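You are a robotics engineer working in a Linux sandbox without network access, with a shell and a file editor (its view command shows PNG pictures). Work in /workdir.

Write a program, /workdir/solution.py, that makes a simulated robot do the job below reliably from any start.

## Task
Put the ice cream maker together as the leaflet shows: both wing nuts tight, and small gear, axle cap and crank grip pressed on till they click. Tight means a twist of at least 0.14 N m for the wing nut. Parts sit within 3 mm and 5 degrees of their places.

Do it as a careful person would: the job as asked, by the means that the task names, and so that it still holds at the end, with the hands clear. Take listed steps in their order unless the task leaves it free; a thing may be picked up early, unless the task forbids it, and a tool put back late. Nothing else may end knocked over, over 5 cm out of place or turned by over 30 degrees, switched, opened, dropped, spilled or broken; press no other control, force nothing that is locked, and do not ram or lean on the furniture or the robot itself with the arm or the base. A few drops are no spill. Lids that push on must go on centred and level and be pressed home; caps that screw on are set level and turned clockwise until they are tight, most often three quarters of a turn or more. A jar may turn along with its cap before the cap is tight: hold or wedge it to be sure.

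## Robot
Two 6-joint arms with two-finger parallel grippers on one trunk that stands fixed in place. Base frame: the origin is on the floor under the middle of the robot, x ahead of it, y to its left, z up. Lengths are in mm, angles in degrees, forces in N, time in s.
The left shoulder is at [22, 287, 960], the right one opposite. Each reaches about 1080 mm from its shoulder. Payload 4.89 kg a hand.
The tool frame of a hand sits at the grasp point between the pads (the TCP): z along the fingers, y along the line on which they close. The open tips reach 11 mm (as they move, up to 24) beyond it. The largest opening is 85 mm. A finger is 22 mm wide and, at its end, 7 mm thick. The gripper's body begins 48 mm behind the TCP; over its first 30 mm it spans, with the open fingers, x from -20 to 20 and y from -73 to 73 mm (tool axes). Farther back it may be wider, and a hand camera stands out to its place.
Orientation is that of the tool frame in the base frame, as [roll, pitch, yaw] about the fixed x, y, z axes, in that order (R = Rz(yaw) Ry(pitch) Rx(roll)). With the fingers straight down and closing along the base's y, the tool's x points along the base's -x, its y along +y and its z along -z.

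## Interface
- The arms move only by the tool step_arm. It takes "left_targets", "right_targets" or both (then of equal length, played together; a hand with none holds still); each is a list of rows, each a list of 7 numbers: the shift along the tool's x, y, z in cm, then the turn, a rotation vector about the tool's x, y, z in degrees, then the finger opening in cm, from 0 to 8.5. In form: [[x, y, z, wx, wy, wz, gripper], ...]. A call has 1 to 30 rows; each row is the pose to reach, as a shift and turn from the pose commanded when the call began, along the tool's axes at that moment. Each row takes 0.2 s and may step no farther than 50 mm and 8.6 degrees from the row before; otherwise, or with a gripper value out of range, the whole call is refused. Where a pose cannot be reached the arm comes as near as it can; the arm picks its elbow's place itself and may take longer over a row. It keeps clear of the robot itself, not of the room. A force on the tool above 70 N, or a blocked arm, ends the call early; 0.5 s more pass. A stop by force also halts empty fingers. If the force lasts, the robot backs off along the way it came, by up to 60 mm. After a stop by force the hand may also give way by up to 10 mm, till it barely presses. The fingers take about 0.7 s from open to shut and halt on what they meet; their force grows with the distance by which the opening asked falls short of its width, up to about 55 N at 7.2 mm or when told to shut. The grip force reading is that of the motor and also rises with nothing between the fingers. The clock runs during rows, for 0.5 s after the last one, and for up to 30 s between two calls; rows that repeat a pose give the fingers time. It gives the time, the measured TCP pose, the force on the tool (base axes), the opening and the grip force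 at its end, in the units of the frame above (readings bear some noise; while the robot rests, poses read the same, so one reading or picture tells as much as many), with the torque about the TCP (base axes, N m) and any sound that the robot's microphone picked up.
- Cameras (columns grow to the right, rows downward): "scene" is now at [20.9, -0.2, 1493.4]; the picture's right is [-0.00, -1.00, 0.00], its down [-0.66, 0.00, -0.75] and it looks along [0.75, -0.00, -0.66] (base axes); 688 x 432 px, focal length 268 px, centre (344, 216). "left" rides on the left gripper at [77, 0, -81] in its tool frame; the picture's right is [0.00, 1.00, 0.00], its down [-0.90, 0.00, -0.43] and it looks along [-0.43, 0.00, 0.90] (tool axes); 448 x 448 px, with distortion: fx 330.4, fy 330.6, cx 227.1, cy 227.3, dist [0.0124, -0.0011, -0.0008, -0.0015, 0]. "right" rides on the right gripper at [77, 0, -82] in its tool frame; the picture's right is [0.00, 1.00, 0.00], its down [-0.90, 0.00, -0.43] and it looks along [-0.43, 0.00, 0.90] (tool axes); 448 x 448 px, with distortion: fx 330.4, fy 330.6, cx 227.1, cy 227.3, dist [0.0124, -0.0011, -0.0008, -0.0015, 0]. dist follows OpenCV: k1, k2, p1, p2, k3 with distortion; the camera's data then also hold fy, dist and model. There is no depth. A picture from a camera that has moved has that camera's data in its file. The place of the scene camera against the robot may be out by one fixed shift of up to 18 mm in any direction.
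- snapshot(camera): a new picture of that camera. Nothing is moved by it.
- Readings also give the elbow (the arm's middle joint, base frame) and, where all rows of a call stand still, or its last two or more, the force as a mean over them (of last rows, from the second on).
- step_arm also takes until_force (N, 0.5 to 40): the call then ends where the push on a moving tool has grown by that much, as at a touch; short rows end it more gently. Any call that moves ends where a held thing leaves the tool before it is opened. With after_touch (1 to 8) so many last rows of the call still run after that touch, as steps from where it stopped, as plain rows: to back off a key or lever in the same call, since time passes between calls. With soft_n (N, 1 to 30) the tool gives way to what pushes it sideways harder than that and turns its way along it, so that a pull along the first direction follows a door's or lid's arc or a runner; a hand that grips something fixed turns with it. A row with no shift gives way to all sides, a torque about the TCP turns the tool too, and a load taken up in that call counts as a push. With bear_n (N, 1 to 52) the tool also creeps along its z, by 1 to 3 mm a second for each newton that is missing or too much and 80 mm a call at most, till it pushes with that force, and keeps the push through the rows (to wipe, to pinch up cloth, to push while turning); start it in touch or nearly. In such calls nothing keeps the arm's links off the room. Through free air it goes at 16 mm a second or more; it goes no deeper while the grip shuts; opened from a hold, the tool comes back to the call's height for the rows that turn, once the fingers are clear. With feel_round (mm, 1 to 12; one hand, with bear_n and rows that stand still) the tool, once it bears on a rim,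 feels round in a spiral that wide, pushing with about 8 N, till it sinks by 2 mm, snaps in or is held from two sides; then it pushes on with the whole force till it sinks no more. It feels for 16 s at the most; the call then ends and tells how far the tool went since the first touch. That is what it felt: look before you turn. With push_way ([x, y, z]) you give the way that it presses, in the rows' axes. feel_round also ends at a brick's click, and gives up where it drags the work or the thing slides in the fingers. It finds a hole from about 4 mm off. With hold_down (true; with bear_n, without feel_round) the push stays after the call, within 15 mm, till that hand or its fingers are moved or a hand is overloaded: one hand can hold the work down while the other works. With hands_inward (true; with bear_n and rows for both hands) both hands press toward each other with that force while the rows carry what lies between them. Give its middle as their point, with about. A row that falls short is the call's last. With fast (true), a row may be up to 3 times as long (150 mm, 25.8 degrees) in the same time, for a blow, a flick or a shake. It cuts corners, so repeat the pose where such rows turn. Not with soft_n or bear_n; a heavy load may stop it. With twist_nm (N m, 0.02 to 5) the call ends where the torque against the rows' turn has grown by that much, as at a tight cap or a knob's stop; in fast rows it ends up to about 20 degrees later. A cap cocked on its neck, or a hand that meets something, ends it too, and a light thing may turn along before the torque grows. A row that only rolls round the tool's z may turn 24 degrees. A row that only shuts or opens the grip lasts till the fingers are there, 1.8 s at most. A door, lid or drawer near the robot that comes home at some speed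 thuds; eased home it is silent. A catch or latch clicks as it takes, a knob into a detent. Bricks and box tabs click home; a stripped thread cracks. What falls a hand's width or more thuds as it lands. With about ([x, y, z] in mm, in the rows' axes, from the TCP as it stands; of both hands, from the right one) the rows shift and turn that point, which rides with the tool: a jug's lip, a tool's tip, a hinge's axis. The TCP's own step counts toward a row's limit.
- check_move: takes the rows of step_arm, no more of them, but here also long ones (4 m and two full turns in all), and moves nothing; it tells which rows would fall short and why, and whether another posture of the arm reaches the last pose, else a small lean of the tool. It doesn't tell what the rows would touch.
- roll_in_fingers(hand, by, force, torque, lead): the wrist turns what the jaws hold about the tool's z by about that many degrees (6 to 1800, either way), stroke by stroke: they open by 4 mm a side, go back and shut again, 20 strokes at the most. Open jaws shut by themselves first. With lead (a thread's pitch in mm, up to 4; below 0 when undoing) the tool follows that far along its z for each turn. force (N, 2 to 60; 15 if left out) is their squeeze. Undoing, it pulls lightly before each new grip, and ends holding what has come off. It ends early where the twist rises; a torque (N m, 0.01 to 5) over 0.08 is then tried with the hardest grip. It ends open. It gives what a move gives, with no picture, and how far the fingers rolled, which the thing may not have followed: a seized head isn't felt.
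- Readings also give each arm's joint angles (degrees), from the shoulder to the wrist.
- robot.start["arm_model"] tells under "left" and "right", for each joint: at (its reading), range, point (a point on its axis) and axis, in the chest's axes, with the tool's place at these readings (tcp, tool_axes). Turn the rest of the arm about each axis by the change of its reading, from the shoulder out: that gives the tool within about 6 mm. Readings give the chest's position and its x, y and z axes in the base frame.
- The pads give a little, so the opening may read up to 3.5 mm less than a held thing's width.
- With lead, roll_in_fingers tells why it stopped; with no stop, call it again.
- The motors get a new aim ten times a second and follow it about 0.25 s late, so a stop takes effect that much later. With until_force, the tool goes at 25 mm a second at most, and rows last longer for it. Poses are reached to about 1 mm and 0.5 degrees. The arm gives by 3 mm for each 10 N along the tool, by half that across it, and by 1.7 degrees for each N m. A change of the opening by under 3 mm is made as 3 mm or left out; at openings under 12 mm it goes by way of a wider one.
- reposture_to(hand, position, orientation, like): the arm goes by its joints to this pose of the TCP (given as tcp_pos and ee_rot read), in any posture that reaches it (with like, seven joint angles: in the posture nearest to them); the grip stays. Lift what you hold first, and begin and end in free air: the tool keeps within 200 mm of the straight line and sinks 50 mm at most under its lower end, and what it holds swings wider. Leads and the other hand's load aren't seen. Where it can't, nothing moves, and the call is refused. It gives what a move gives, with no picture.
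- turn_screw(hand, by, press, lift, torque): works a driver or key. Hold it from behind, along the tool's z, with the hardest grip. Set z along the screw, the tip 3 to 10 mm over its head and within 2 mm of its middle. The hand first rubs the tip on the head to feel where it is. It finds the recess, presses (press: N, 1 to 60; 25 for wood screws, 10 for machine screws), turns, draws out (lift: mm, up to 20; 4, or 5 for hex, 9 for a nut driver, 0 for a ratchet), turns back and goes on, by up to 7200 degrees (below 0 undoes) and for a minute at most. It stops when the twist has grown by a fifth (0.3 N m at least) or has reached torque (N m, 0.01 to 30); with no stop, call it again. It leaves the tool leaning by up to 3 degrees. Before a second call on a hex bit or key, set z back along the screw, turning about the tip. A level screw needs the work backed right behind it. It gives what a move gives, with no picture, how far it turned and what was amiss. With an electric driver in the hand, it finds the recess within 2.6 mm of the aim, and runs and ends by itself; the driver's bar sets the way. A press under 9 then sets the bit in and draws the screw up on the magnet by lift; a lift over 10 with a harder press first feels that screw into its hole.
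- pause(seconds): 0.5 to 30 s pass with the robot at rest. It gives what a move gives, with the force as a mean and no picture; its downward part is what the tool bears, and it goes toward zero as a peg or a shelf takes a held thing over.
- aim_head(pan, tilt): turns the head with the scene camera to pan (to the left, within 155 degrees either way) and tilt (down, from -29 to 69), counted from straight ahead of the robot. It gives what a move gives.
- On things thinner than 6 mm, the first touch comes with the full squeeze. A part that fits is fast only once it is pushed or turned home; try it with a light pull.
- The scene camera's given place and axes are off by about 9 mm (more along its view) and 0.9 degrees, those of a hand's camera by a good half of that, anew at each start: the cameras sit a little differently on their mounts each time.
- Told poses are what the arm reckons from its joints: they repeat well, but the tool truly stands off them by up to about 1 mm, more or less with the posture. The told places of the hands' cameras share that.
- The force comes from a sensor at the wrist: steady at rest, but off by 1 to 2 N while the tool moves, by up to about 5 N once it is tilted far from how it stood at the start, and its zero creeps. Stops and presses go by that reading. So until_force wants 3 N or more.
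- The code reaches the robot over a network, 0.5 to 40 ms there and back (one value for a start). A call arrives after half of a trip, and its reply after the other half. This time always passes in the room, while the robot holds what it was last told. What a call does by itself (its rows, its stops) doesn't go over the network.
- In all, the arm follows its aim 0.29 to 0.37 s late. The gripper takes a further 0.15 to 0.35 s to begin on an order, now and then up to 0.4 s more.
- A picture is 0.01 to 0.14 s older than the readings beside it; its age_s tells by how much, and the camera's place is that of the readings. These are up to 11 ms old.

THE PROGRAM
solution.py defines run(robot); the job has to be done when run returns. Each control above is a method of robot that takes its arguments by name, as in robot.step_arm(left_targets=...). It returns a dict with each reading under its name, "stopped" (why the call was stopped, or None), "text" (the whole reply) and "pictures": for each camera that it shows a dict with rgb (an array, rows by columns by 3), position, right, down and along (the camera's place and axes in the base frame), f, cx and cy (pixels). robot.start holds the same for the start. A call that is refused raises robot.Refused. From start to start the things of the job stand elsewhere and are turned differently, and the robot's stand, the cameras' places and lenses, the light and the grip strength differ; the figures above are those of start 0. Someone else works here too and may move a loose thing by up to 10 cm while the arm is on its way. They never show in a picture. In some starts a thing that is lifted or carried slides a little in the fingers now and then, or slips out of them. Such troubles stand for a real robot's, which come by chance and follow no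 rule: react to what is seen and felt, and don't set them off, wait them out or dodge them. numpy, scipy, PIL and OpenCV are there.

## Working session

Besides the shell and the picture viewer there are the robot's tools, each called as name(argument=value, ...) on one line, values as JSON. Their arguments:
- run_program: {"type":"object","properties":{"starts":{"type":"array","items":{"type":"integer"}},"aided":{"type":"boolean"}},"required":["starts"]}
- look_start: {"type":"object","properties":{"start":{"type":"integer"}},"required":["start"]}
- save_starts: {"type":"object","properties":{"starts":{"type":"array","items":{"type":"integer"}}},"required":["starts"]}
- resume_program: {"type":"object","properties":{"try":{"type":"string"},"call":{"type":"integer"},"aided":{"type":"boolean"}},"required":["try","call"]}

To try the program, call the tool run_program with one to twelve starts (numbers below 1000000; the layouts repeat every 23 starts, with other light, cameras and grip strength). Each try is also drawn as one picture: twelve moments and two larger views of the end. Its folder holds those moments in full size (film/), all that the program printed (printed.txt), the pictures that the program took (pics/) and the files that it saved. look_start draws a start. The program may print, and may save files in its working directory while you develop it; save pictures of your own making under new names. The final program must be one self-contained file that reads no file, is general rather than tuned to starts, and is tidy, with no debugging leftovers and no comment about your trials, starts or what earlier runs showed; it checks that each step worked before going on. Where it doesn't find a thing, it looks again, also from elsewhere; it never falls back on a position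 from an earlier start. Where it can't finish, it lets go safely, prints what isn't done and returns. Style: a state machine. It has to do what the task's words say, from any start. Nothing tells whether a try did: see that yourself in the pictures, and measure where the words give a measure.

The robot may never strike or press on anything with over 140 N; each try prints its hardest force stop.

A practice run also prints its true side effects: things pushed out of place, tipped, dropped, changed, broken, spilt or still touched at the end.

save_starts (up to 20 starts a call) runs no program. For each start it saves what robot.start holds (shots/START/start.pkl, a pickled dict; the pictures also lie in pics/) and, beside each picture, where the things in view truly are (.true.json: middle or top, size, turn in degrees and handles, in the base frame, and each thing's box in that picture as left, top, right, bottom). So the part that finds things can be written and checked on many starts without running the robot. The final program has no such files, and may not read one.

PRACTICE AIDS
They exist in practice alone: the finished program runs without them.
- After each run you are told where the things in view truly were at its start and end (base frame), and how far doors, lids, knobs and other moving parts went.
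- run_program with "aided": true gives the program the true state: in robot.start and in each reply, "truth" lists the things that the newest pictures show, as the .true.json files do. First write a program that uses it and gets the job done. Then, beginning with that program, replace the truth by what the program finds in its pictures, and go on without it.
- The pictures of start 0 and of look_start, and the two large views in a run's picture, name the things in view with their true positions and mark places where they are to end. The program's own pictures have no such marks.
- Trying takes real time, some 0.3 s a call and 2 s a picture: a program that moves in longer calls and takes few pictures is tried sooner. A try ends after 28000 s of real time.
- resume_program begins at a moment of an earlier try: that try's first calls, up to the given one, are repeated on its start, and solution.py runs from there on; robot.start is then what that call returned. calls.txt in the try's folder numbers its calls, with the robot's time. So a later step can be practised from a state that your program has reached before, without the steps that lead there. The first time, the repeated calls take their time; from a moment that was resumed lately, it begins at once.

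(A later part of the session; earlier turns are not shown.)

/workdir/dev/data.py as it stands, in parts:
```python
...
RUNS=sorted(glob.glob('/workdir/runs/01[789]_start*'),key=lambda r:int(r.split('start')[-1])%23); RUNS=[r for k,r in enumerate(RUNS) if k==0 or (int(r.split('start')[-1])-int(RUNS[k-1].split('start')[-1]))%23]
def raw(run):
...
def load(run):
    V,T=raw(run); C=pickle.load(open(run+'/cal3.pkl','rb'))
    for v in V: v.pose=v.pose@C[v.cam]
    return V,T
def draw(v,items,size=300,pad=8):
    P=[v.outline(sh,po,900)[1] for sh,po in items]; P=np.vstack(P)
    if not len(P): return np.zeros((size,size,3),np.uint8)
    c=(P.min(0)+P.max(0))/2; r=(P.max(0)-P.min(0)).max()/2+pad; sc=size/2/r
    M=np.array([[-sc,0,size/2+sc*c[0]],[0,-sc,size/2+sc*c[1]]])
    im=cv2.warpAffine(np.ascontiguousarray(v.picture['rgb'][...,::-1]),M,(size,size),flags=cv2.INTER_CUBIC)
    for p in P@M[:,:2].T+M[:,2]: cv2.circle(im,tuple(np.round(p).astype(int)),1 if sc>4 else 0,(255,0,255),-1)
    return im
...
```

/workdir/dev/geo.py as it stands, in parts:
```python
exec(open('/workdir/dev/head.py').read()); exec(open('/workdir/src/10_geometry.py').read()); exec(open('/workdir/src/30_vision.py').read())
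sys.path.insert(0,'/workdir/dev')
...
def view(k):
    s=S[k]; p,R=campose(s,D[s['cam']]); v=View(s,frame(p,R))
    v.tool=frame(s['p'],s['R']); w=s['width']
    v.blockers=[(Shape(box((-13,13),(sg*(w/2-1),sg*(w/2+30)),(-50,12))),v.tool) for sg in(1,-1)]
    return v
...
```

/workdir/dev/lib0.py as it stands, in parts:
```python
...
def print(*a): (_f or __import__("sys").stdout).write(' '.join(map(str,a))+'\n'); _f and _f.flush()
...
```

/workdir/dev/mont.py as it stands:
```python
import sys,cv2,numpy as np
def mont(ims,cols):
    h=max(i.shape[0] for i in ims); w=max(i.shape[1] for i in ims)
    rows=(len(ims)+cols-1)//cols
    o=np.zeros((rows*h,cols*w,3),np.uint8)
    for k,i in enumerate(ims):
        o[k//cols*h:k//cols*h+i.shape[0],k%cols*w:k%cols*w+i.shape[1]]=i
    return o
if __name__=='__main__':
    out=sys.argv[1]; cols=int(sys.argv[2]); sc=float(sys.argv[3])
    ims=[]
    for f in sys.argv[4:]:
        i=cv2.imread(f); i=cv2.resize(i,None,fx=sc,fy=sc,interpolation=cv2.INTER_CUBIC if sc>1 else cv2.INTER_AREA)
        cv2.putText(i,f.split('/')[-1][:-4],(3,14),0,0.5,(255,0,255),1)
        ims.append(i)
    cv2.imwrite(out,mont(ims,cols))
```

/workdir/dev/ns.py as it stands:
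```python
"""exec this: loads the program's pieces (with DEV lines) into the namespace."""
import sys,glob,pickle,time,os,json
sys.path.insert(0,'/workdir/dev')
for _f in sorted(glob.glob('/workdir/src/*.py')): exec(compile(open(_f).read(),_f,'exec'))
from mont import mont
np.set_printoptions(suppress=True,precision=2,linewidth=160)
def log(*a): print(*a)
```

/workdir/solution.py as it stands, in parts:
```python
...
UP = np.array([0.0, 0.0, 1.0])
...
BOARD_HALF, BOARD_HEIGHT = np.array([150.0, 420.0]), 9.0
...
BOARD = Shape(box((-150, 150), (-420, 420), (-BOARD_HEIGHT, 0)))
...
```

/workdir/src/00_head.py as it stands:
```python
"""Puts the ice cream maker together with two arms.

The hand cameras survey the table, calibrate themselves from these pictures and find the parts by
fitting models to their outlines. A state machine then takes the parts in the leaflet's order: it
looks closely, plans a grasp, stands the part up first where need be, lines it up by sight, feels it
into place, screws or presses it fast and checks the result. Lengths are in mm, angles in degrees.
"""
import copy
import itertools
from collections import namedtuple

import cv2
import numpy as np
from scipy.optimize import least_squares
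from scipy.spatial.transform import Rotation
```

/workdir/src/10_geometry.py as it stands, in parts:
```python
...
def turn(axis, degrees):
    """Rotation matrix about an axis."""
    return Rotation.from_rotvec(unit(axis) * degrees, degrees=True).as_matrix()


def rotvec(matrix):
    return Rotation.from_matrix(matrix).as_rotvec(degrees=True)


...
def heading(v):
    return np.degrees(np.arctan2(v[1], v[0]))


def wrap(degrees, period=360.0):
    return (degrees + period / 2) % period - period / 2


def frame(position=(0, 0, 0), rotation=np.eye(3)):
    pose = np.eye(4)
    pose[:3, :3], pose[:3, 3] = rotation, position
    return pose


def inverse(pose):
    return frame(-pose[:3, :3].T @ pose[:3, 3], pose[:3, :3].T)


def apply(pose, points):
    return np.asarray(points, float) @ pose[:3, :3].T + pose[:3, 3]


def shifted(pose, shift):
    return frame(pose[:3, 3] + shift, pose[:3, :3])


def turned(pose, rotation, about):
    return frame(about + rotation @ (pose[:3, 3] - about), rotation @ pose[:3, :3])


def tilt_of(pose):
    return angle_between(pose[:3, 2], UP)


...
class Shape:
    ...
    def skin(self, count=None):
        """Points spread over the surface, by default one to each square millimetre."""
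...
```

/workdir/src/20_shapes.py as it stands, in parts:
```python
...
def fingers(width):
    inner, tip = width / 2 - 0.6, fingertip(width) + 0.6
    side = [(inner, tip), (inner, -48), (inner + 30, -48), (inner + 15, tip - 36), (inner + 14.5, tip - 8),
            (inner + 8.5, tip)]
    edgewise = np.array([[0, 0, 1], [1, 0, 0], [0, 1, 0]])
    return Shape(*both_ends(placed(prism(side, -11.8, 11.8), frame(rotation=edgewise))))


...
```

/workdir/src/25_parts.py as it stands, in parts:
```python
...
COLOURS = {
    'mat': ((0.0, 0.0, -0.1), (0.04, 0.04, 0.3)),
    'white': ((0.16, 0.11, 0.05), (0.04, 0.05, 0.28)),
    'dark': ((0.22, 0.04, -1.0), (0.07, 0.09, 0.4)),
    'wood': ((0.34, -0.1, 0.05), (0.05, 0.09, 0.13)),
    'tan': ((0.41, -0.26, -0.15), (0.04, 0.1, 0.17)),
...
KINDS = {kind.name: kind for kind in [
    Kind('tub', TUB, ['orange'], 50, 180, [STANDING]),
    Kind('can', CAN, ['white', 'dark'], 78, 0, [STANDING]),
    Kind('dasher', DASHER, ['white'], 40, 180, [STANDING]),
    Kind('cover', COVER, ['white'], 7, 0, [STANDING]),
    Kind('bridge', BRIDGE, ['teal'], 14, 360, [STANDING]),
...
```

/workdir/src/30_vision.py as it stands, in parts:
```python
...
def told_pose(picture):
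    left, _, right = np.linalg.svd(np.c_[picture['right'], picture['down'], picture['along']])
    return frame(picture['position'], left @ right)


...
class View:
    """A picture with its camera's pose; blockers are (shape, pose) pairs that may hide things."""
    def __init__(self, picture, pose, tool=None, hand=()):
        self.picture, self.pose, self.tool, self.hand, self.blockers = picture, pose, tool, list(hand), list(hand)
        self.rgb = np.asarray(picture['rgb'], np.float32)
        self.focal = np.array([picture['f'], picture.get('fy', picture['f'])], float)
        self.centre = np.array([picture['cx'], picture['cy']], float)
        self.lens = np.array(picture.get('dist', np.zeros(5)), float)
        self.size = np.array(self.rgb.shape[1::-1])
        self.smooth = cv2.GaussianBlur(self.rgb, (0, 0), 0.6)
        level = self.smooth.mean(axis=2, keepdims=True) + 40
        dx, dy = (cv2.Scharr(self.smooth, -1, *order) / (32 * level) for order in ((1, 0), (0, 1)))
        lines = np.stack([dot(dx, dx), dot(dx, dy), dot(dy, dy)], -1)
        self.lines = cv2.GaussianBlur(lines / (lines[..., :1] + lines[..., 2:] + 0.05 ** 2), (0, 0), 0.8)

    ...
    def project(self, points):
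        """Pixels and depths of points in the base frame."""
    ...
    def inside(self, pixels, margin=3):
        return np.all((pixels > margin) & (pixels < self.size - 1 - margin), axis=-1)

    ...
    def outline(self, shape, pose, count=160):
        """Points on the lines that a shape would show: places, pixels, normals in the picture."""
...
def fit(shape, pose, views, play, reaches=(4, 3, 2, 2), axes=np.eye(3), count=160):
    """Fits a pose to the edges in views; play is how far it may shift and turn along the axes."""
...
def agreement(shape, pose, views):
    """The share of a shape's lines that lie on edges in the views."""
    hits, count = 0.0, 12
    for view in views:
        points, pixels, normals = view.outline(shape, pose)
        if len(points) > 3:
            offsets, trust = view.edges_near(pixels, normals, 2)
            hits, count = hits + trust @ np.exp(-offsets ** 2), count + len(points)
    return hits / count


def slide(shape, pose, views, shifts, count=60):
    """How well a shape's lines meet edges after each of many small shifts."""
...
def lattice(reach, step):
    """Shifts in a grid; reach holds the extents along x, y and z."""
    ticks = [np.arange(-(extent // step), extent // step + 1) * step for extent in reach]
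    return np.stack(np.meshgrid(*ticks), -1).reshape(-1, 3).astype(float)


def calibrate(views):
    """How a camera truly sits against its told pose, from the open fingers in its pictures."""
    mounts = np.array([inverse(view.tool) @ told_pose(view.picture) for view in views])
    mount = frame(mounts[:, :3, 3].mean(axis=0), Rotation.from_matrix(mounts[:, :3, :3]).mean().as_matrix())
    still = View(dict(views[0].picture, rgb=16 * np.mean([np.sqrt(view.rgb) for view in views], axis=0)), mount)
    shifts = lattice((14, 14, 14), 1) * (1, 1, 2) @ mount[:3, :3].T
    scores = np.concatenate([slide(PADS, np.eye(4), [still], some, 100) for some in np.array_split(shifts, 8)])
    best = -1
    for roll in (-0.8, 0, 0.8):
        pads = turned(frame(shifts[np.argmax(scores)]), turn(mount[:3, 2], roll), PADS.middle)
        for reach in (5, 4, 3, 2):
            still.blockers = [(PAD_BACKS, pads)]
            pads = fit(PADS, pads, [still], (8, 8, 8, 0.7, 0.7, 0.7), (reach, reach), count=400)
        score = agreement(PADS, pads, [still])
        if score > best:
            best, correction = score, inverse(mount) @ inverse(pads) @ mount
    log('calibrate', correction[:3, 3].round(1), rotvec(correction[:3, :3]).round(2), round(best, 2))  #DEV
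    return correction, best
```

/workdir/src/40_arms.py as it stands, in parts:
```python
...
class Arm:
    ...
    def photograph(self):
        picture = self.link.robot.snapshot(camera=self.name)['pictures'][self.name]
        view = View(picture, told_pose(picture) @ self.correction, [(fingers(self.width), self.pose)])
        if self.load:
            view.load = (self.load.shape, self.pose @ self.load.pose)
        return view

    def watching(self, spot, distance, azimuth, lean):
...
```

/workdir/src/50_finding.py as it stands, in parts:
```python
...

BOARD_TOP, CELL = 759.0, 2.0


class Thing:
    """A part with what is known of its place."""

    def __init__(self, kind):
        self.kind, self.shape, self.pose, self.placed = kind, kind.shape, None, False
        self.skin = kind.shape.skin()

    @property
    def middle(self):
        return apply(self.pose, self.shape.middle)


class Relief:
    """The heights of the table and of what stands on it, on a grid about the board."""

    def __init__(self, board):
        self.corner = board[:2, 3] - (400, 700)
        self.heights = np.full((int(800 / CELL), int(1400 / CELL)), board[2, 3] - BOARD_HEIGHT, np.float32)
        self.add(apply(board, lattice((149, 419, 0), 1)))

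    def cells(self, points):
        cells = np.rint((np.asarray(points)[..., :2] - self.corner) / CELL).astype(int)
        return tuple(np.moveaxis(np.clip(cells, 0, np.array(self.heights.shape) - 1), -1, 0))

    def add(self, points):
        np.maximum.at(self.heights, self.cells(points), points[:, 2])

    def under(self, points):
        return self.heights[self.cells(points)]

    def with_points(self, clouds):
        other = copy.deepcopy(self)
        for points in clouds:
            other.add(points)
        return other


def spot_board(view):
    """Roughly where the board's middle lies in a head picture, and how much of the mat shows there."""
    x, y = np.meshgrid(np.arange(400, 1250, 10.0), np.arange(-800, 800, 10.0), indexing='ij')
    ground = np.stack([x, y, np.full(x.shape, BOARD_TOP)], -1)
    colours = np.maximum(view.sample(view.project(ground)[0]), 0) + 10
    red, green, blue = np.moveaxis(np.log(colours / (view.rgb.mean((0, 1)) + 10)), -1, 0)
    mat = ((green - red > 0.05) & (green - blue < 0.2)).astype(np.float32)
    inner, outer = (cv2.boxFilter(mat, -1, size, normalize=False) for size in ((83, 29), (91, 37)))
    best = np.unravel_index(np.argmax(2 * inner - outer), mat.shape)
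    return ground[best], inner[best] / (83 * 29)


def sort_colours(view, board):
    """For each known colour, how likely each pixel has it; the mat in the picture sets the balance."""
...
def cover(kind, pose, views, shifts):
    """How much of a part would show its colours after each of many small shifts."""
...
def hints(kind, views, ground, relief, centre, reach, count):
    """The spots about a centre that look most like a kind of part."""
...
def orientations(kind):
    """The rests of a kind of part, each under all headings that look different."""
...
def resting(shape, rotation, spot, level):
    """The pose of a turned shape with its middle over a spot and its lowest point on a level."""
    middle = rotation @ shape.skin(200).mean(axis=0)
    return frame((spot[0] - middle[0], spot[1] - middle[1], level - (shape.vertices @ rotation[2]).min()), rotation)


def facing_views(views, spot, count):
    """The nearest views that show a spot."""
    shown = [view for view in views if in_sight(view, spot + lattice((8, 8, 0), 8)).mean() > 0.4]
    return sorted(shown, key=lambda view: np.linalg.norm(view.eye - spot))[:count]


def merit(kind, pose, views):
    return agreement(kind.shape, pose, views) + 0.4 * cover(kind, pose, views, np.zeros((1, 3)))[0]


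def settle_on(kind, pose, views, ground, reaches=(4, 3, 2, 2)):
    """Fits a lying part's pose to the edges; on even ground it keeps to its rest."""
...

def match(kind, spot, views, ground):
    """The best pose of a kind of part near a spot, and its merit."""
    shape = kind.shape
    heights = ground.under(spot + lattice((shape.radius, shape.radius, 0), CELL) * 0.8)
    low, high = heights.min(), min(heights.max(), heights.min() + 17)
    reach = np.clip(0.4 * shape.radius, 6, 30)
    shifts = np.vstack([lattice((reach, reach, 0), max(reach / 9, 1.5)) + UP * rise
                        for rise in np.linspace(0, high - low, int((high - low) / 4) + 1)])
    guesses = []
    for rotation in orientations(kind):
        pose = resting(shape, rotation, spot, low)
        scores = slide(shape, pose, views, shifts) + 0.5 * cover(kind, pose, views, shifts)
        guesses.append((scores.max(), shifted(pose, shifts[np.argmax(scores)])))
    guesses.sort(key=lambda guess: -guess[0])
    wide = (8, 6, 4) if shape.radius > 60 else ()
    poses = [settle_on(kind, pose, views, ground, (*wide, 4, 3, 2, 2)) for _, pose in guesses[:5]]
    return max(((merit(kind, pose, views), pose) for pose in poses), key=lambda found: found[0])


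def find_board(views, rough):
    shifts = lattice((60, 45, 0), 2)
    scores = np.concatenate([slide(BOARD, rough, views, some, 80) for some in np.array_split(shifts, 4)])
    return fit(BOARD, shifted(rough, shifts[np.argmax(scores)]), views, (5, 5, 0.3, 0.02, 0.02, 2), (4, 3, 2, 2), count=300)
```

View /workdir/dev/m.png

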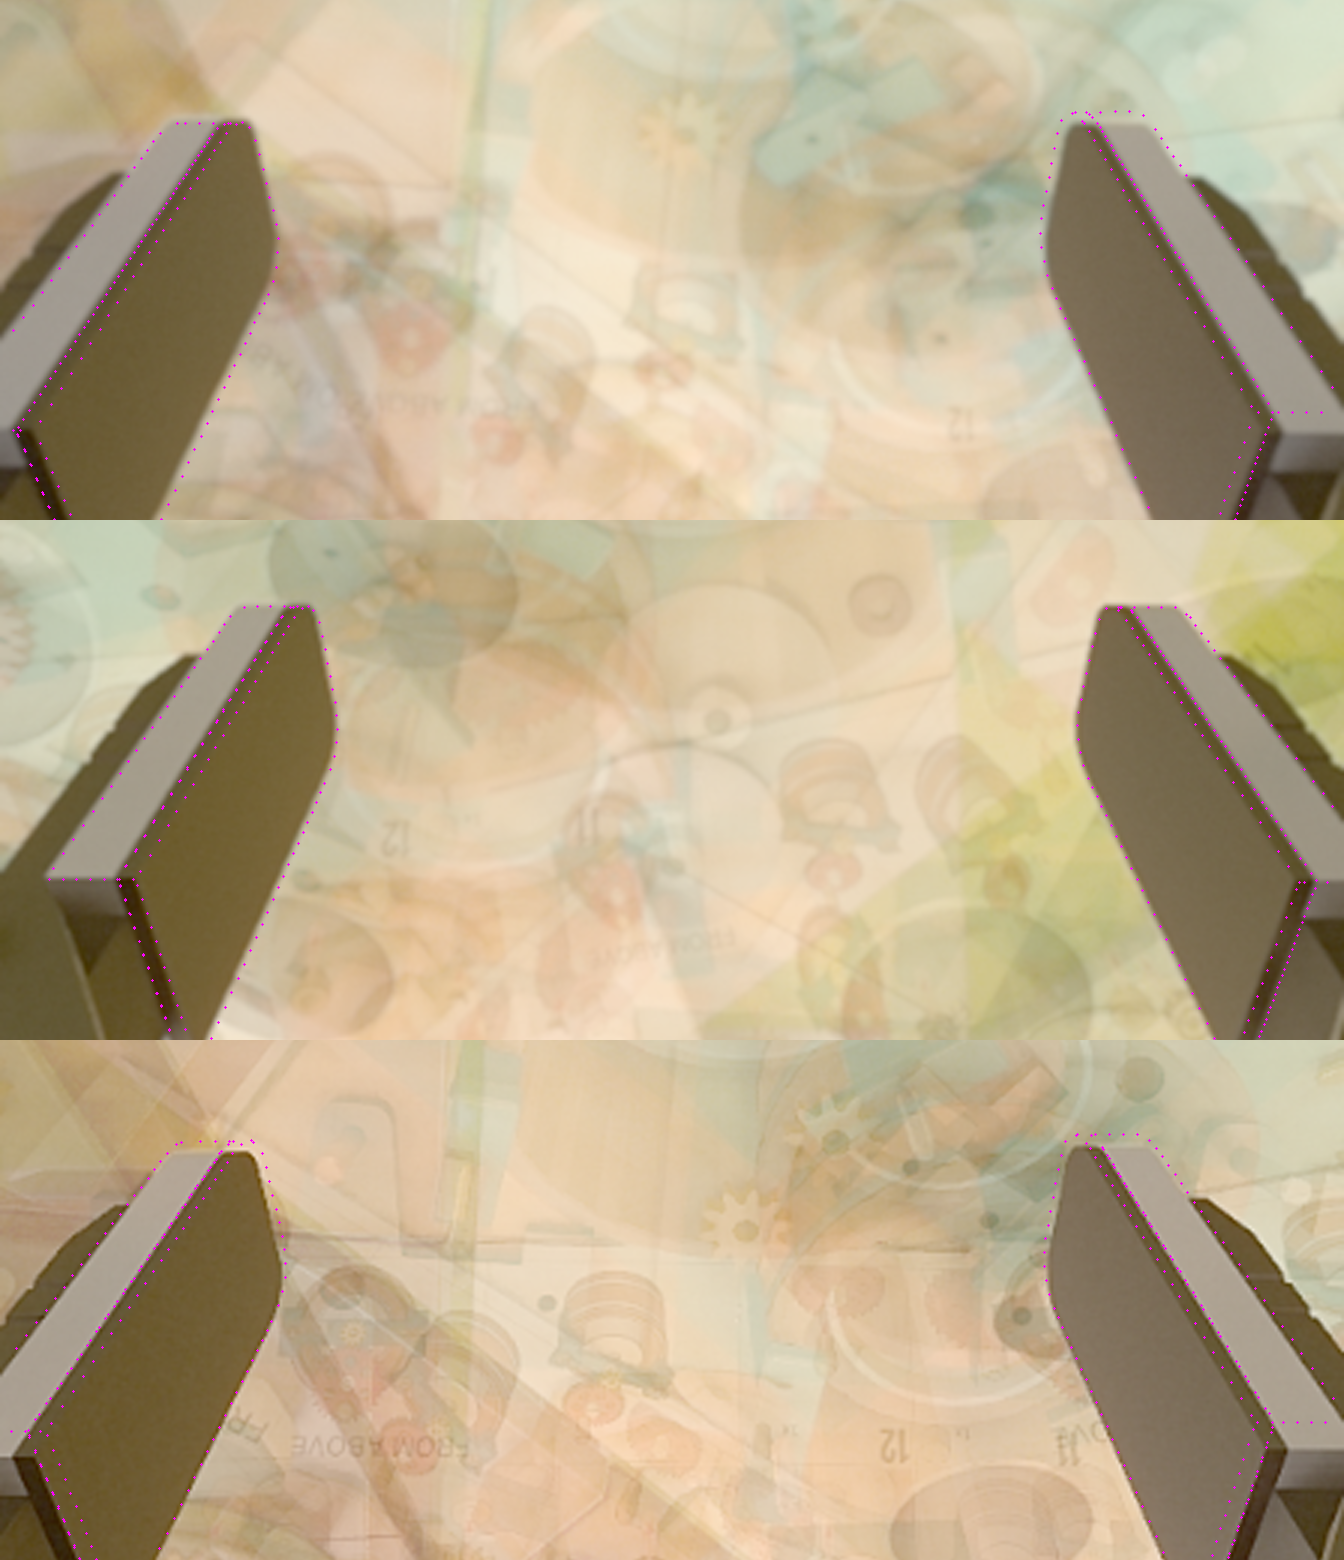

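```bash
cd /workdir && python3 - <<'E'
s=open('src/30_vision.py').read()
a=s.index("    best = -1\n")
s=s[:a]+'''    fits = []
    for roll, along in itertools.product((-0.8, 0, 0.8), (-4, -2, 0, 2, 4)):
        pads = turned(frame(shifts[np.argmax(scores)] + (0, 0, along)), turn(mount[:3, 2], roll), PADS.middle)
        for reach in (8, 6, 4, 3, 2):
            still.blockers = [(PAD_BACKS, pads)]
            pads = fit(PADS, pads, [still], (8, 8, 8, 0.7, 0.7, 0.7), (reach, reach), count=400)
        fits.append((agreement(PADS, pads, [still]), pads))
    score, pads = max(fits, key=lambda found: found[0])
    correction = inverse(mount) @ inverse(pads) @ mount
    log('calibrate', correction[:3, 3].round(1), rotvec(correction[:3, :3]).round(2), np.sort([f[0] for f in fits]).round(2))  #DEV
    return correction, score
'''
s=s.replace('''        points, pixels, normals = view.outline(shape, pose)
        if len(points) > 3:''','''        points, pixels, normals = view.outline(shape, pose, 400)
        if len(points) > 3:''')
open('src/30_vision.py','w').write(s)
E
cat > /tmp/a.py <<'E'
exec(open('/workdir/dev/ns.py').read()); exec(open('/workdir/dev/data.py').read())
for i,r in enumerate(RUNS):
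    V,T=raw(r); C={}
    for h in('left','right'):
        print(i,end=' '); C[h],s=calibrate([v for v in V if v.cam==h and v.tag=='survey'])
    pickle.dump(C,open(r+'/cal3.pkl','wb'))
E
time python3 /tmp/a.py | cut -c1-135
```

```text
0 calibrate [ 2.4  3.6 -8.5] [-0.22  0.11 -0.54] [0.42 0.8  0.8  0.8  0.8  0.8  0.8  0.8  0.8  0.8  0.8  0.8  0.8  0.8  0.8 ]
0 calibrate [-0.4 -4.2 -9.9] [-0.43  0.39  0.11] [0.75 0.75 0.75 0.75 0.75 0.75 0.75 0.75 0.75 0.75 0.75 0.75 0.75 0.75 0.75]
1 calibrate [-6.6  3.6 -2.9] [-0.51  0.1  -0.01] [0.7  0.7  0.7  0.7  0.7  0.7  0.7  0.7  0.7  0.7  0.7  0.7  0.7  0.71 0.71]
1 calibrate [-0.2  3.8 -1. ] [-0.02 -0.03  0.28] [0.64 0.64 0.64 0.64 0.64 0.64 0.64 0.64 0.64 0.64 0.64 0.64 0.64 0.64 0.64]
2 calibrate [-2.4 -1.2  0.5] [-0.15 -0.25  0.01] [0.55 0.76 0.76 0.76 0.76 0.76 0.76 0.76 0.76 0.76 0.76 0.76 0.76 0.76 0.76]
2 calibrate [ 3.7 -0.3 -2. ] [-0.14  0.3   0.01] [0.39 0.53 0.53 0.78 0.78 0.78 0.78 0.78 0.78 0.78 0.78 0.78 0.78 0.78 0.78]
3 calibrate [-3.8 -7.2 -6. ] [-0.02  0.32  0.25] [0.67 0.67 0.67 0.67 0.67 0.67 0.67 0.67 0.67 0.67 0.67 0.67 0.67 0.67 0.67]
3 calibrate [ 0.5 -2.6 -8.5] [0.28 0.42 0.08] [0.43 0.43 0.47 0.7  0.7  0.7  0.7  0.7  0.7  0.7  0.7  0.7  0.7  0.7  0.7 ]
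4 calibrate [-0.8  0.1 -3.2] [-0.18 -0.07  0.03] [0.78 0.78 0.78 0.78 0.78 0.78 0.78 0.78 0.78 0.78 0.78 0.78 0.78 0.78 0.78]
4 calibrate [ 4.1  0.5 -2.4] [-0.38  0.33  0.27] [0.49 0.49 0.49 0.74 0.74 0.74 0.74 0.74 0.74 0.74 0.74 0.74 0.74 0.74 0.74]
5 calibrate [ 2.2 -0.9 -2.5] [-0.06  0.64  0.54] [0.58 0.58 0.58 0.8  0.8  0.8  0.8  0.8  0.8  0.8  0.8  0.8  0.8  0.8  0.8 ]
5 calibrate [-1.8  2.7 -6. ] [-0.04  0.23  0.02] [0.42 0.78 0.78 0.78 0.78 0.78 0.78 0.78 0.78 0.78 0.78 0.78 0.78 0.78 0.78]
6 calibrate [ 2.5  5.6 -9.9] [-0.48 -0.65 -0.21] [0.63 0.63 0.63 0.64 0.64 0.64 0.64 0.64 0.64 0.64 0.64 0.64 0.64 0.64 0.64]
6 calibrate [-3.4 -0.7 -2.5] [-0.17  0.02 -0.02] [0.56 0.56 0.56 0.81 0.81 0.81 0.81 0.81 0.81 0.81 0.81 0.81 0.81 0.81 0.81]
7 calibrate [-2.5 -3.  -4.8] [-0.3   0.02 -0.07] [0.42 0.42 0.81 0.81 0.81 0.81 0.81 0.81 0.81 0.81 0.81 0.81 0.81 0.81 0.81]
7 calibrate [ 0.3 -2.6 -4.2] [-0.07 -0.03  0.04] [0.47 0.47 0.81 0.81 0.81 0.81 0.81 0.81 0.81 0.81 0.81 0.81 0.81 0.81 0.81]
8 calibrate [-2.9 -2.9 -6.1] [-0.17  0.01  0.31] [0.48 0.73 0.73 0.73 0.73 0.73 0.73 0.73 0.73 0.73 0.73 0.73 0.73 0.73 0.73]
8 calibrate [-1.1 -0.5 -6.2] [ 0.03  0.03 -0.04] [0.42 0.42 0.52 0.82 0.82 0.82 0.82 0.82 0.82 0.82 0.82 0.82 0.82 0.82 0.82]
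9 calibrate [ 0.4 -1.9  5. ] [-0.47  0.45  0.51] [0.76 0.76 0.76 0.76 0.76 0.76 0.76 0.76 0.76 0.76 0.76 0.76 0.76 0.76 0.76]
9 calibrate [-2.4 -1.3  4. ] [-0.17  0.06  0.11] [0.48 0.58 0.58 0.78 0.78 0.78 0.78 0.78 0.78 0.78 0.78 0.78 0.78 0.78 0.78]
10 calibrate [ 6.5 -0.5 -2.4] [-0.26 -0.46  0.3 ] [0.49 0.53 0.54 0.8  0.8  0.8  0.8  0.8  0.8  0.8  0.8  0.8  0.8  0.8  0.8 ]
10 calibrate [-6.7  0.9 22.7] [ 0.81  0.78 -0.47] [0.69 0.69 0.69 0.69 0.69 0.69 0.69 0.69 0.69 0.69 0.69 0.69 0.69 0.69 0.69]
11 calibrate [-4.  -3.7  7.7] [-0.12 -0.18  0.09] [0.76 0.76 0.76 0.76 0.76 0.76 0.76 0.76 0.76 0.76 0.76 0.76 0.76 0.76 0.76]
11 calibrate [ 2.3 -3.7 -1. ] [-0.38  1.11 -0.13] [0.75 0.75 0.75 0.75 0.75 0.75 0.75 0.75 0.75 0.75 0.75 0.75 0.75 0.75 0.75]
12 calibrate [-3.4 -4.8  2.5] [-0.06  0.04 -0.2 ] [0.8 0.8 0.8 0.8 0.8 0.8 0.8 0.8 0.8 0.8 0.8 0.8 0.8 0.8 0.8]
12 calibrate [-5.2 -0.1 -7.2] [-0.06  0.04 -0.01] [0.79 0.79 0.79 0.79 0.79 0.79 0.79 0.79 0.79 0.79 0.79 0.79 0.79 0.79 0.79]
13 calibrate [ 3.9  7.8 -2.5] [-0.09  0.55 -0.52] [0.43 0.43 0.43 0.77 0.77 0.77 0.77 0.77 0.77 0.77 0.77 0.77 0.77 0.77 0.77]
13 calibrate [1.7 2.3 3.6] [-0.02  0.44  0.07] [0.57 0.58 0.58 0.78 0.78 0.78 0.78 0.78 0.78 0.78 0.78 0.78 0.78 0.78 0.78]
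14 calibrate [-1.1  0.8  4.5] [-0.07 -0.17  0.56] [0.72 0.72 0.72 0.72 0.72 0.72 0.72 0.72 0.72 0.72 0.72 0.72 0.72 0.72 0.72]
14 calibrate [ 2.2 -0.3  8.9] [ 0.16  0.21 -0.4 ] [0.64 0.64 0.64 0.65 0.65 0.65 0.65 0.65 0.65 0.65 0.65 0.65 0.65 0.65 0.65]
15 calibrate [ 1.6 -0.4  0.1] [ 0.3   0.08 -0.19] [0.47 0.6  0.6  0.82 0.82 0.82 0.82 0.82 0.82 0.82 0.82 0.82 0.82 0.82 0.82]
15 calibrate [ -2.1   2.4 -14.6] [-0.21  0.01 -0.43] [0.81 0.81 0.81 0.81 0.81 0.81 0.81 0.81 0.81 0.81 0.81 0.81 0.81 0.81 0.81]
16 calibrate [ 3.3 -0.2 -1.9] [-0.26  0.36  0.3 ] [0.56 0.56 0.56 0.82 0.82 0.82 0.82 0.82 0.82 0.82 0.82 0.82 0.82 0.82 0.82]
16 calibrate [ 0.5 -5.4 -1.8] [-0.6   0.13 -0.51] [0.58 0.58 0.58 0.8  0.8  0.8  0.8  0.8  0.8  0.8  0.8  0.8  0.8  0.8  0.8 ]
17 calibrate [1.3 4.6 0. ] [ 0.08 -0.38 -0.18] [0.54 0.54 0.54 0.77 0.77 0.77 0.77 0.77 0.77 0.77 0.77 0.77 0.77 0.77 0.77]
17 calibrate [ 1.4  0.8 -5.3] [-0.15 -0.16  0.42] [0.49 0.49 0.49 0.71 0.71 0.71 0.71 0.71 0.71 0.71 0.71 0.71 0.72 0.72 0.72]
18 calibrate [-5.2 -4.5 -7.6] [-0.64  0.22  0.48] [0.4  0.68 0.68 0.68 0.68 0.68 0.68 0.68 0.68 0.68 0.68 0.68 0.68 0.68 0.68]
18 calibrate [-4.9 -0.7 -1.8] [ 0.55 -0.17 -0.64] [0.73 0.73 0.73 0.73 0.74 0.74 0.74 0.74 0.74 0.74 0.74 0.74 0.74 0.74 0.74]
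19 calibrate [-3.3  3.4 10.6] [-0.23 -0.38 -0.43] [0.44 0.44 0.45 0.79 0.79 0.79 0.79 0.79 0.79 0.79 0.79 0.79 0.79 0.79 0.79]
19 calibrate [-3.8 -3.4 11. ] [-0.44 -0.38  0.31] [0.72 0.72 0.72 0.72 0.72 0.72 0.72 0.72 0.72 0.72 0.72 0.72 0.72 0.72 0.72]
20 calibrate [-1.8  3.   4.4] [ 0.19 -0.48  0.04] [0.73 0.73 0.73 0.73 0.73 0.73 0.73 0.73 0.73 0.73 0.73 0.73 0.73 0.73 0.73]
20 calibrate [2.6 1.1 9. ] [ 0.1  -0.34  0.33] [0.63 0.63 0.63 0.63 0.63 0.63 0.63 0.63 0.76 0.76 0.76 0.76 0.76 0.76 0.76]
21 calibrate [-0.7  2.2 -3.8] [ 0.34  0.39 -0.3 ] [0.4  0.76 0.76 0.76 0.76 0.76 0.76 0.76 0.76 0.76 0.76 0.76 0.76 0.76 0.76]
21 calibrate [ 6.2  2.6 -0.5] [-0.15 -0.28 -0.02] [0.47 0.47 0.48 0.78 0.78 0.78 0.78 0.78 0.78 0.78 0.78 0.78 0.78 0.78 0.78]
22 calibrate [1.7 0.2 9.2] [ 0.23  0.38 -0.38] [0.65 0.81 0.81 0.81 0.81 0.81 0.81 0.81 0.81 0.81 0.81 0.81 0.81 0.81 0.81]
22 calibrate [ -2.7  -2.5 -11.8] [-0.33 -0.42  0.22] [0.43 0.81 0.81 0.81 0.81 0.81 0.81 0.81 0.81 0.81 0.81 0.81 0.81 0.82 0.82]
real	0m31.474s
user	0m31.762s
sys	0m0.402s
```

```bash
cd /workdir
python3 - <<'E'
s=open('src/50_finding.py').read()
a=s.index('class Thing'); b=s.index('def spot_board')
s=s[:a]+'''class Relief:
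    """The heights of the table and of what stands on it, on a grid about the board."""

    def __init__(self, corner, heights):
        self.corner, self.heights = corner, heights

    def cells(self, points):
        cells = np.rint((np.asarray(points)[..., :2] - self.corner) / CELL).astype(int)
        return tuple(np.clip(cells[..., k], 0, self.heights.shape[k] - 1) for k in (0, 1))

    def under(self, points):
        return self.heights[self.cells(points)]

    def with_points(self, *clouds):
        heights = self.heights.copy()
        for points in clouds:
            np.maximum.at(heights, self.cells(points), points[:, 2].astype(np.float32))
        return Relief(self.corner, heights)

    def grown(self, margin):
        disc = cv2.getStructuringElement(cv2.MORPH_ELLIPSE, (2 * round(margin / CELL) + 1,) * 2)
        return Relief(self.corner, cv2.dilate(self.heights, disc))


def bare_ground(board):
    """The relief of the table with the board and its holders."""
    table = np.full((int(800 / CELL), int(1400 / CELL)), board[2, 3] - BOARD_HEIGHT, np.float32)
    return Relief(board[:2, 3] - (400, 700), table).with_points(apply(board, lattice((149, 419, 0), 1)),
                                                                apply(board, HOLDERS.skin()))


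'''+s[b:]
a=s.index('def match'); b=s.index('def find_board')
s=s[:a]+'''def match(kind, spot, views, ground):
    """The merit and the pose of the best fit of a kind of part near a spot."""
    shape = kind.shape
    heights = ground.under(spot + lattice((shape.radius, shape.radius, 0), CELL) * 0.8)
    low, rise = heights.min(), min(np.ptp(heights), 17)
    reach = np.clip(0.4 * shape.radius, 6, 30)
    shifts = np.vstack([lattice((reach, reach, 0), max(reach / 9, 1.2)) + UP * lift
                        for lift in np.linspace(0, rise, int(rise / 4) + 1)])
    guesses = []
    for rotation in orientations(kind):
        pose = resting(shape, rotation, spot, low)
        scores = slide(shape, pose, views, shifts) + 0.5 * cover(kind, pose, views, shifts)
        guesses.append((scores.max(), shifted(pose, shifts[np.argmax(scores)])))
    guesses = [pose for _, pose in sorted(guesses, key=first, reverse=True)[:6]]
    if kind.period == 360:
        guesses += [pose @ frame(rotation=turn(UP, 180)) for pose in guesses[:3]]
    reaches = (8, 6, 4, 4, 3, 2, 2) if shape.radius > 60 else (4, 3, 2, 2)
    poses = [settle_on(kind, pose, views, ground, reaches) for pose in guesses]
    return max(((merit(kind, pose, views), pose) for pose in poses), key=first)


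'''+s[b:]
s=s.replace("BOARD_TOP, CELL = 759.0, 2.0\n","BOARD_TOP, CELL = 759.0, 2.0\nFOUND = 0.5\n")
s=s.replace('''def find_board(views, rough):
    shifts = lattice((60, 45, 0), 2)
    scores = np.concatenate([slide(BOARD, rough, views, some, 80) for some in np.array_split(shifts, 4)])
    return fit(BOARD, shifted(rough, shifts[np.argmax(scores)]), views, (5, 5, 0.3, 0.02, 0.02, 2), (4, 3, 2, 2), count=300)
''','''def find_board(views, rough):
    shifts = lattice((70, 50, 0), 2)
    scores = np.concatenate([slide(BOARD, rough, views, some, 80) for some in np.array_split(shifts, 4)])
    return fit(BOARD, shifted(rough, shifts[np.argmax(scores)]), views, (5, 5, 0.3, 0.02, 0.02, 2), count=300)


class Thing:
    """A part, with its pose where that is known, and its pose in the tool's frame while it is held."""

    def __init__(self, kind):
        self.kind, self.shape, self.skin = kind, kind.shape, kind.shape.skin()
        self.pose, self.held, self.built_in = None, None, False

    @property
    def middle(self):
        return apply(self.pose, self.shape.middle)


class Scene:
    """What is known of the table: the board and the things on it."""

    def __init__(self, board):
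        self.board, self.ground = board, bare_ground(board)
        self.things = [Thing(kind) for kind in [*KINDS.values(), KINDS['nut']]]
        self.tub = self.things[0]

    def others(self, *but):
        return [thing for thing in self.things if thing.pose is not None and thing not in but]

    def relief(self, *but):
        return self.ground.with_points(*[apply(thing.pose, thing.skin) for thing in self.others(*but)])

    def prepare(self, views, *but):
        """Sorts the views' colours and tells them what may hide the given things."""
        for view in views:
            view.colours = view.colours or sort_colours(view, self.board)
            view.blockers = [*view.hand, (HOLDERS, self.board), *[(t.shape, t.pose) for t in self.others(*but)]]

    def matches(self, kind, views, centre, reach):
        spots = hints(kind, views, self.ground, self.relief(), centre, reach, 5 if kind.shape.radius < 30 else 2)
        if kind.name == 'dasher':
            spots.append(apply(self.board, DASHER_STAND) + UP * kind.level)
        shown = [(spot, facing_views(views, spot, 4)) for spot in spots]
        return [match(kind, spot, facing, self.ground) for spot, facing in shown if facing]

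    def search(self, views, centre, reach):
        """Looks for the missing things, large ones first; the best fits have the first choice."""
        for large in (True, False):
            self.prepare(views)
            missing = [thing for thing in self.things
                       if thing.pose is None and thing.held is None and (thing.shape.radius > 30) == large]
            kinds = {thing.kind.name: thing.kind for thing in missing}.values()
            offers = [(*found, kind) for kind in kinds for found in self.matches(kind, views, centre, reach)]
            for score, pose, kind in sorted(offers, key=first, reverse=True):
                middle = apply(pose, kind.shape.middle)
                taken = any(np.linalg.norm(thing.middle - middle) < 16 for thing in self.others())
                takers = [thing for thing in missing if thing.kind is kind and thing.pose is None]
                if score > FOUND and takers and not taken:
                    takers[0].pose = pose
                    log('found', kind.name, round(score, 2), describe(takers[0]))  #DEV
''')
open('src/50_finding.py','w').write(s)
s=open('src/30_vision.py').read()
s=s.replace("key=lambda found: found[0]","key=first")
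s=s.replace("        self.rgb = np.asarray(picture['rgb'], np.float32)\n","        self.rgb, self.colours = np.asarray(picture['rgb'], np.float32), None\n")
open('src/30_vision.py','w').write(s)
s=open('src/00_head.py').read()
s=s.replace("import copy\n","").replace("from scipy.optimize import least_squares\n","").replace("from collections import namedtuple\n","from collections import namedtuple\nfrom operator import itemgetter\n")
s+="\nfirst = itemgetter(0)\n"
open('src/00_head.py','w').write(s)
s=open('src/40_arms.py').read()
s=s.replace('''        view = View(picture, told_pose(picture) @ self.correction, [(fingers(self.width), self.pose)])
        if self.load:
            view.load = (self.load.shape, self.pose @ self.load.pose)
        return view
''','''        return View(picture, told_pose(picture) @ self.correction, self.pose, [(fingers(self.width), self.pose)])
''')
open('src/40_arms.py','w').write(s)
E
cat > src/05_dev.py <<'E'
LOG = []  #DEV
def log(*a): LOG.append(' '.join(str(x.round(2) if isinstance(x, np.ndarray) else round(x, 2) if isinstance(x, float) else x) for x in a))  #DEV
def show(p): return '%s tilt %.1f yaw %.1f' % (p[:3, 3].round(1), tilt_of(p), heading(p[:3, 0]))  #DEV
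def describe(t): return '%s tilt %.1f yaw %.1f roll %.0f' % (t.middle.round(1), tilt_of(t.pose), heading(t.pose[:3, 0]), np.degrees(np.arcsin(t.pose[2, 0])))  #DEV
np.set_printoptions(suppress=True, linewidth=200)  #DEV
E
cat > dev/t_find.py <<'E'
exec(open('/workdir/dev/ns.py').read()); exec(open('/workdir/dev/data.py').read())
cv2.setNumThreads(1)
for i in map(int,sys.argv[1:]):
    V,T=load(RUNS[i]); C=[v for v in V if v.tag!='survey']; V=[v for v in V if v.tag=='survey']; tub=np.array(T['tub']['centre']); t0=time.time()
    true=np.array([tub[0]-50,tub[1],759]); scene=Scene(find_board(V,frame(true+(25,-12,0))))
    L=[]; log=lambda *a: L.append(a)
    scene.search(V,scene.board[:3,3],(230,480)); out=[]
    for th in scene.things:
        name=th.kind.name
        if th.pose is None: out.append('MISSING '+name); continue
        k,t=min(((k,t) for k,t in T.items() if k.rstrip('012')==name),key=lambda kt:np.linalg.norm(th.middle-kt[1]['centre']))
        cl=[v for v in C if v.tag==k and v.inside(v.project(th.middle)[0],60)]
        if len(cl)>1:
            scene.prepare(cl,th); old=describe(th); m,th.pose=match(th.kind,th.middle,cl,scene.ground)
            if name in('nut',): out.append('  (%s close %.2f %s true tilt %d)'%(name,m,describe(th)[-32:],t['tilt']))
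        e=th.middle-t['centre']; dy=wrap(heading(th.pose[:3,0])-t['yaw']-(0 if name=='nut' else 90),th.kind.period or 1)
        if np.linalg.norm(e)>2.5 or abs(tilt_of(th.pose)-t['tilt'])>5 or abs(dy)>5: out.append('BAD %s %s tilt %.0f/%d yaw %.0f'%(name,e.round(1),tilt_of(th.pose),t['tilt'],dy))
    print(i,round(time.time()-t0),'min',min((a[2],a[1]) for a in L),*out,flush=True)
    pickle.dump((scene.board,[t.pose for t in scene.things]),open(RUNS[i]+'/scene.pkl','wb'))
E
export OMP_NUM_THREADS=1; python3 dev/t_find.py $(seq 0 2 22) > /tmp/o0 2>&1 & python3 dev/t_find.py $(seq 1 2 22) > /tmp/o1 2>&1; wait; cat /tmp/o0 /tmp/o1 | sed 's/np.float64//g'
```

```text
0 35 min ((0.69), 'can') BAD nut [-0.3  0.1  0.1] tilt 96/90 yaw 4
2 34 min ((0.58), 'can')
4 32 min ((0.65), 'can') MISSING nut
6 33 min ((0.65), 'can')
8 39 min ((0.57), 'can') BAD cover [ 1.   0.2 -3.6] tilt 10/14 yaw 0
10 39 min ((0.62), 'can')
12 38 min ((0.63), 'tub')
14 41 min ((0.61), 'can') BAD nut [ 0.  -0.4  0.1] tilt 83/90 yaw -1
16 44 min ((0.62), 'can')
18 37 min ((0.63), 'can')
20 36 min ((0.55), 'can') BAD can [-3.   0.3 -0.3] tilt 0/0 yaw -0 BAD nut [-1.1  0.5 -0. ] tilt 84/90 yaw -3
22 35 min ((0.65), 'can')
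1 35 min ((0.65), 'can')
3 31 min ((0.61), 'bush') BAD bush [-1.1 -0.9  0.7] tilt 97/90 yaw 0
5 34 min ((0.67), 'nut') BAD nut [-0.2 -0.2 -0.4] tilt 13/21 yaw -2
7 33 min ((0.67), 'can')
9 36 min ((0.64), 'can')
11 37 min ((0.6), 'can')
13 38 min ((0.58), 'gear') BAD gear [-0.4 -0.1 -2.4] tilt 25/31 yaw 4 BAD spacer [ 0.8  0.1 -0.2] tilt 6/0 yaw 0
15 41 min ((0.66), 'can')
17 41 min ((0.7), 'can') BAD nut [0.9 1.  0.7] tilt 83/90 yaw 2
19 36 min ((0.72), 'can')
21 35 min ((0.63), 'can') BAD can [-2.2 -1.2 -0.2] tilt 0/0 yaw -0
```

```bash
cd /workdir && ls src dev && python3 - <<'E'
s=open('dev/t_find.py').read()
s=s.replace("cl=[v for v in C if v.tag==k and v.inside(v.project(th.middle)[0],60)]","cl=[v for v in C if name in v.tag and v.inside(v.project(th.middle)[0],190)]")
open('dev/t_find.py','w').write(s)
E
cat > /tmp/a.py <<'E'
exec(open('/workdir/dev/ns.py').read()); exec(open('/workdir/dev/data.py').read())
rows=[]
for i,name,key in((4,'nut','nut1'),(20,'can','can'),(21,'can','can'),(8,'cover','cover'),(13,'gear','gear')):
    V,T=load(RUNS[i]); S=[v for v in V if v.tag=='survey']; board,P=pickle.load(open(RUNS[i]+'/scene.pkl','rb')); scene=Scene(board)
    for t,p in zip(scene.things,P): t.pose=p if t.kind.name!=name else None
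    c=np.array(T[key]['centre'],float); scene.prepare(V); kind=KINDS[name]
    H=hints(kind,S,scene.ground,scene.relief(),board[:3,3],(230,480),8); print([ (h-c).round() for h in H])
    h=min(H,key=lambda h:np.linalg.norm(h-c)); vs=facing_views(S,h,4)
    m,p=match(kind,h,vs,scene.ground); print(name,m,apply(p,kind.shape.middle)-c,tilt_of(p),cover(kind,p,vs,np.zeros((1,3))))
    row=[draw(v,[(kind.shape,p)],280) for v in vs]
    rows+=row+[np.zeros((280,280,3),np.uint8)]*(4-len(row))
cv2.imwrite('/workdir/dev/m.png',mont(rows,4))
E
python3 /tmp/a.py
```

```text
dev:
ba.py
base0.py
collect.py
data.py
g1.py
g2.py
g3.py
geo.py
head.py
lib0.py
m.png
m1.png
m2.png
mock.py
mont.py
ns.py
show.py
t_find.py
truth.py
x0.py

src:
00_head.py
05_dev.py
10_geometry.py
20_shapes.py
25_parts.py
30_vision.py
40_arms.py
50_finding.py
[array([ 84., -88.,  -2.]), array([ 2., -2., -2.]), array([ 90., -70.,  -2.]), array([ -48., -584.,  -11.]), array([-48.,  88., -11.]), array([-44., 232., -11.]), array([ -52., -244.,  -11.]), array([ -52., -114.,  -11.])]
nut 0.8223903231501009 [ 0.22 -0.85  0.85] 1.4850085696142894 [0.51]
[array([ 0.,  2., 39.]), array([94.,  4., 30.]), array([ 94., -78.,  30.]), array([  94., -142.,   30.]), array([94., 68., 30.]), array([-364., -504.,   30.]), array([  94., -206.,   30.]), array([-364.,  -64.,   30.])]
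can 0.5545511096122393 [-2.99  0.26 -0.32] 0.20860964586430503 [0.4]
[array([-4., -1., 39.]), array([182.,  17.,  30.]), array([ 182., -177.,   30.]), array([182., -77.,  30.]), array([ 182., -241.,   30.]), array([ 142., -127.,   30.]), array([182.,  81.,  30.]), array([ 126., -207.,   30.])]
can 0.6320367675251428 [-2.22 -1.28 -0.15] 0.08244358972883084 [0.46]
[array([ 3., -3., -6.]), array([ 241., -583.,  -12.]), array([-217., -837.,  -12.]), array([ 241., -533.,  -12.]), array([-45.,   7., -12.])]
cover 0.7479026517517948 [ 0.98  0.23 -3.56] 9.7516756229057 [0.76]
[array([-4., -1., -2.]), array([ 8., 15., -5.]), array([-12.,  17.,   3.]), array([  8., -17.,  -5.]), array([-12., -19.,   3.]), array([-352.,  325.,   -5.]), array([-346.,  745.,   -5.]), array([-348.,  505.,   -5.])]
gear 0.577855885848684 [-0.44 -0.15 -2.39] 25.043534365161264 [0.7]
```

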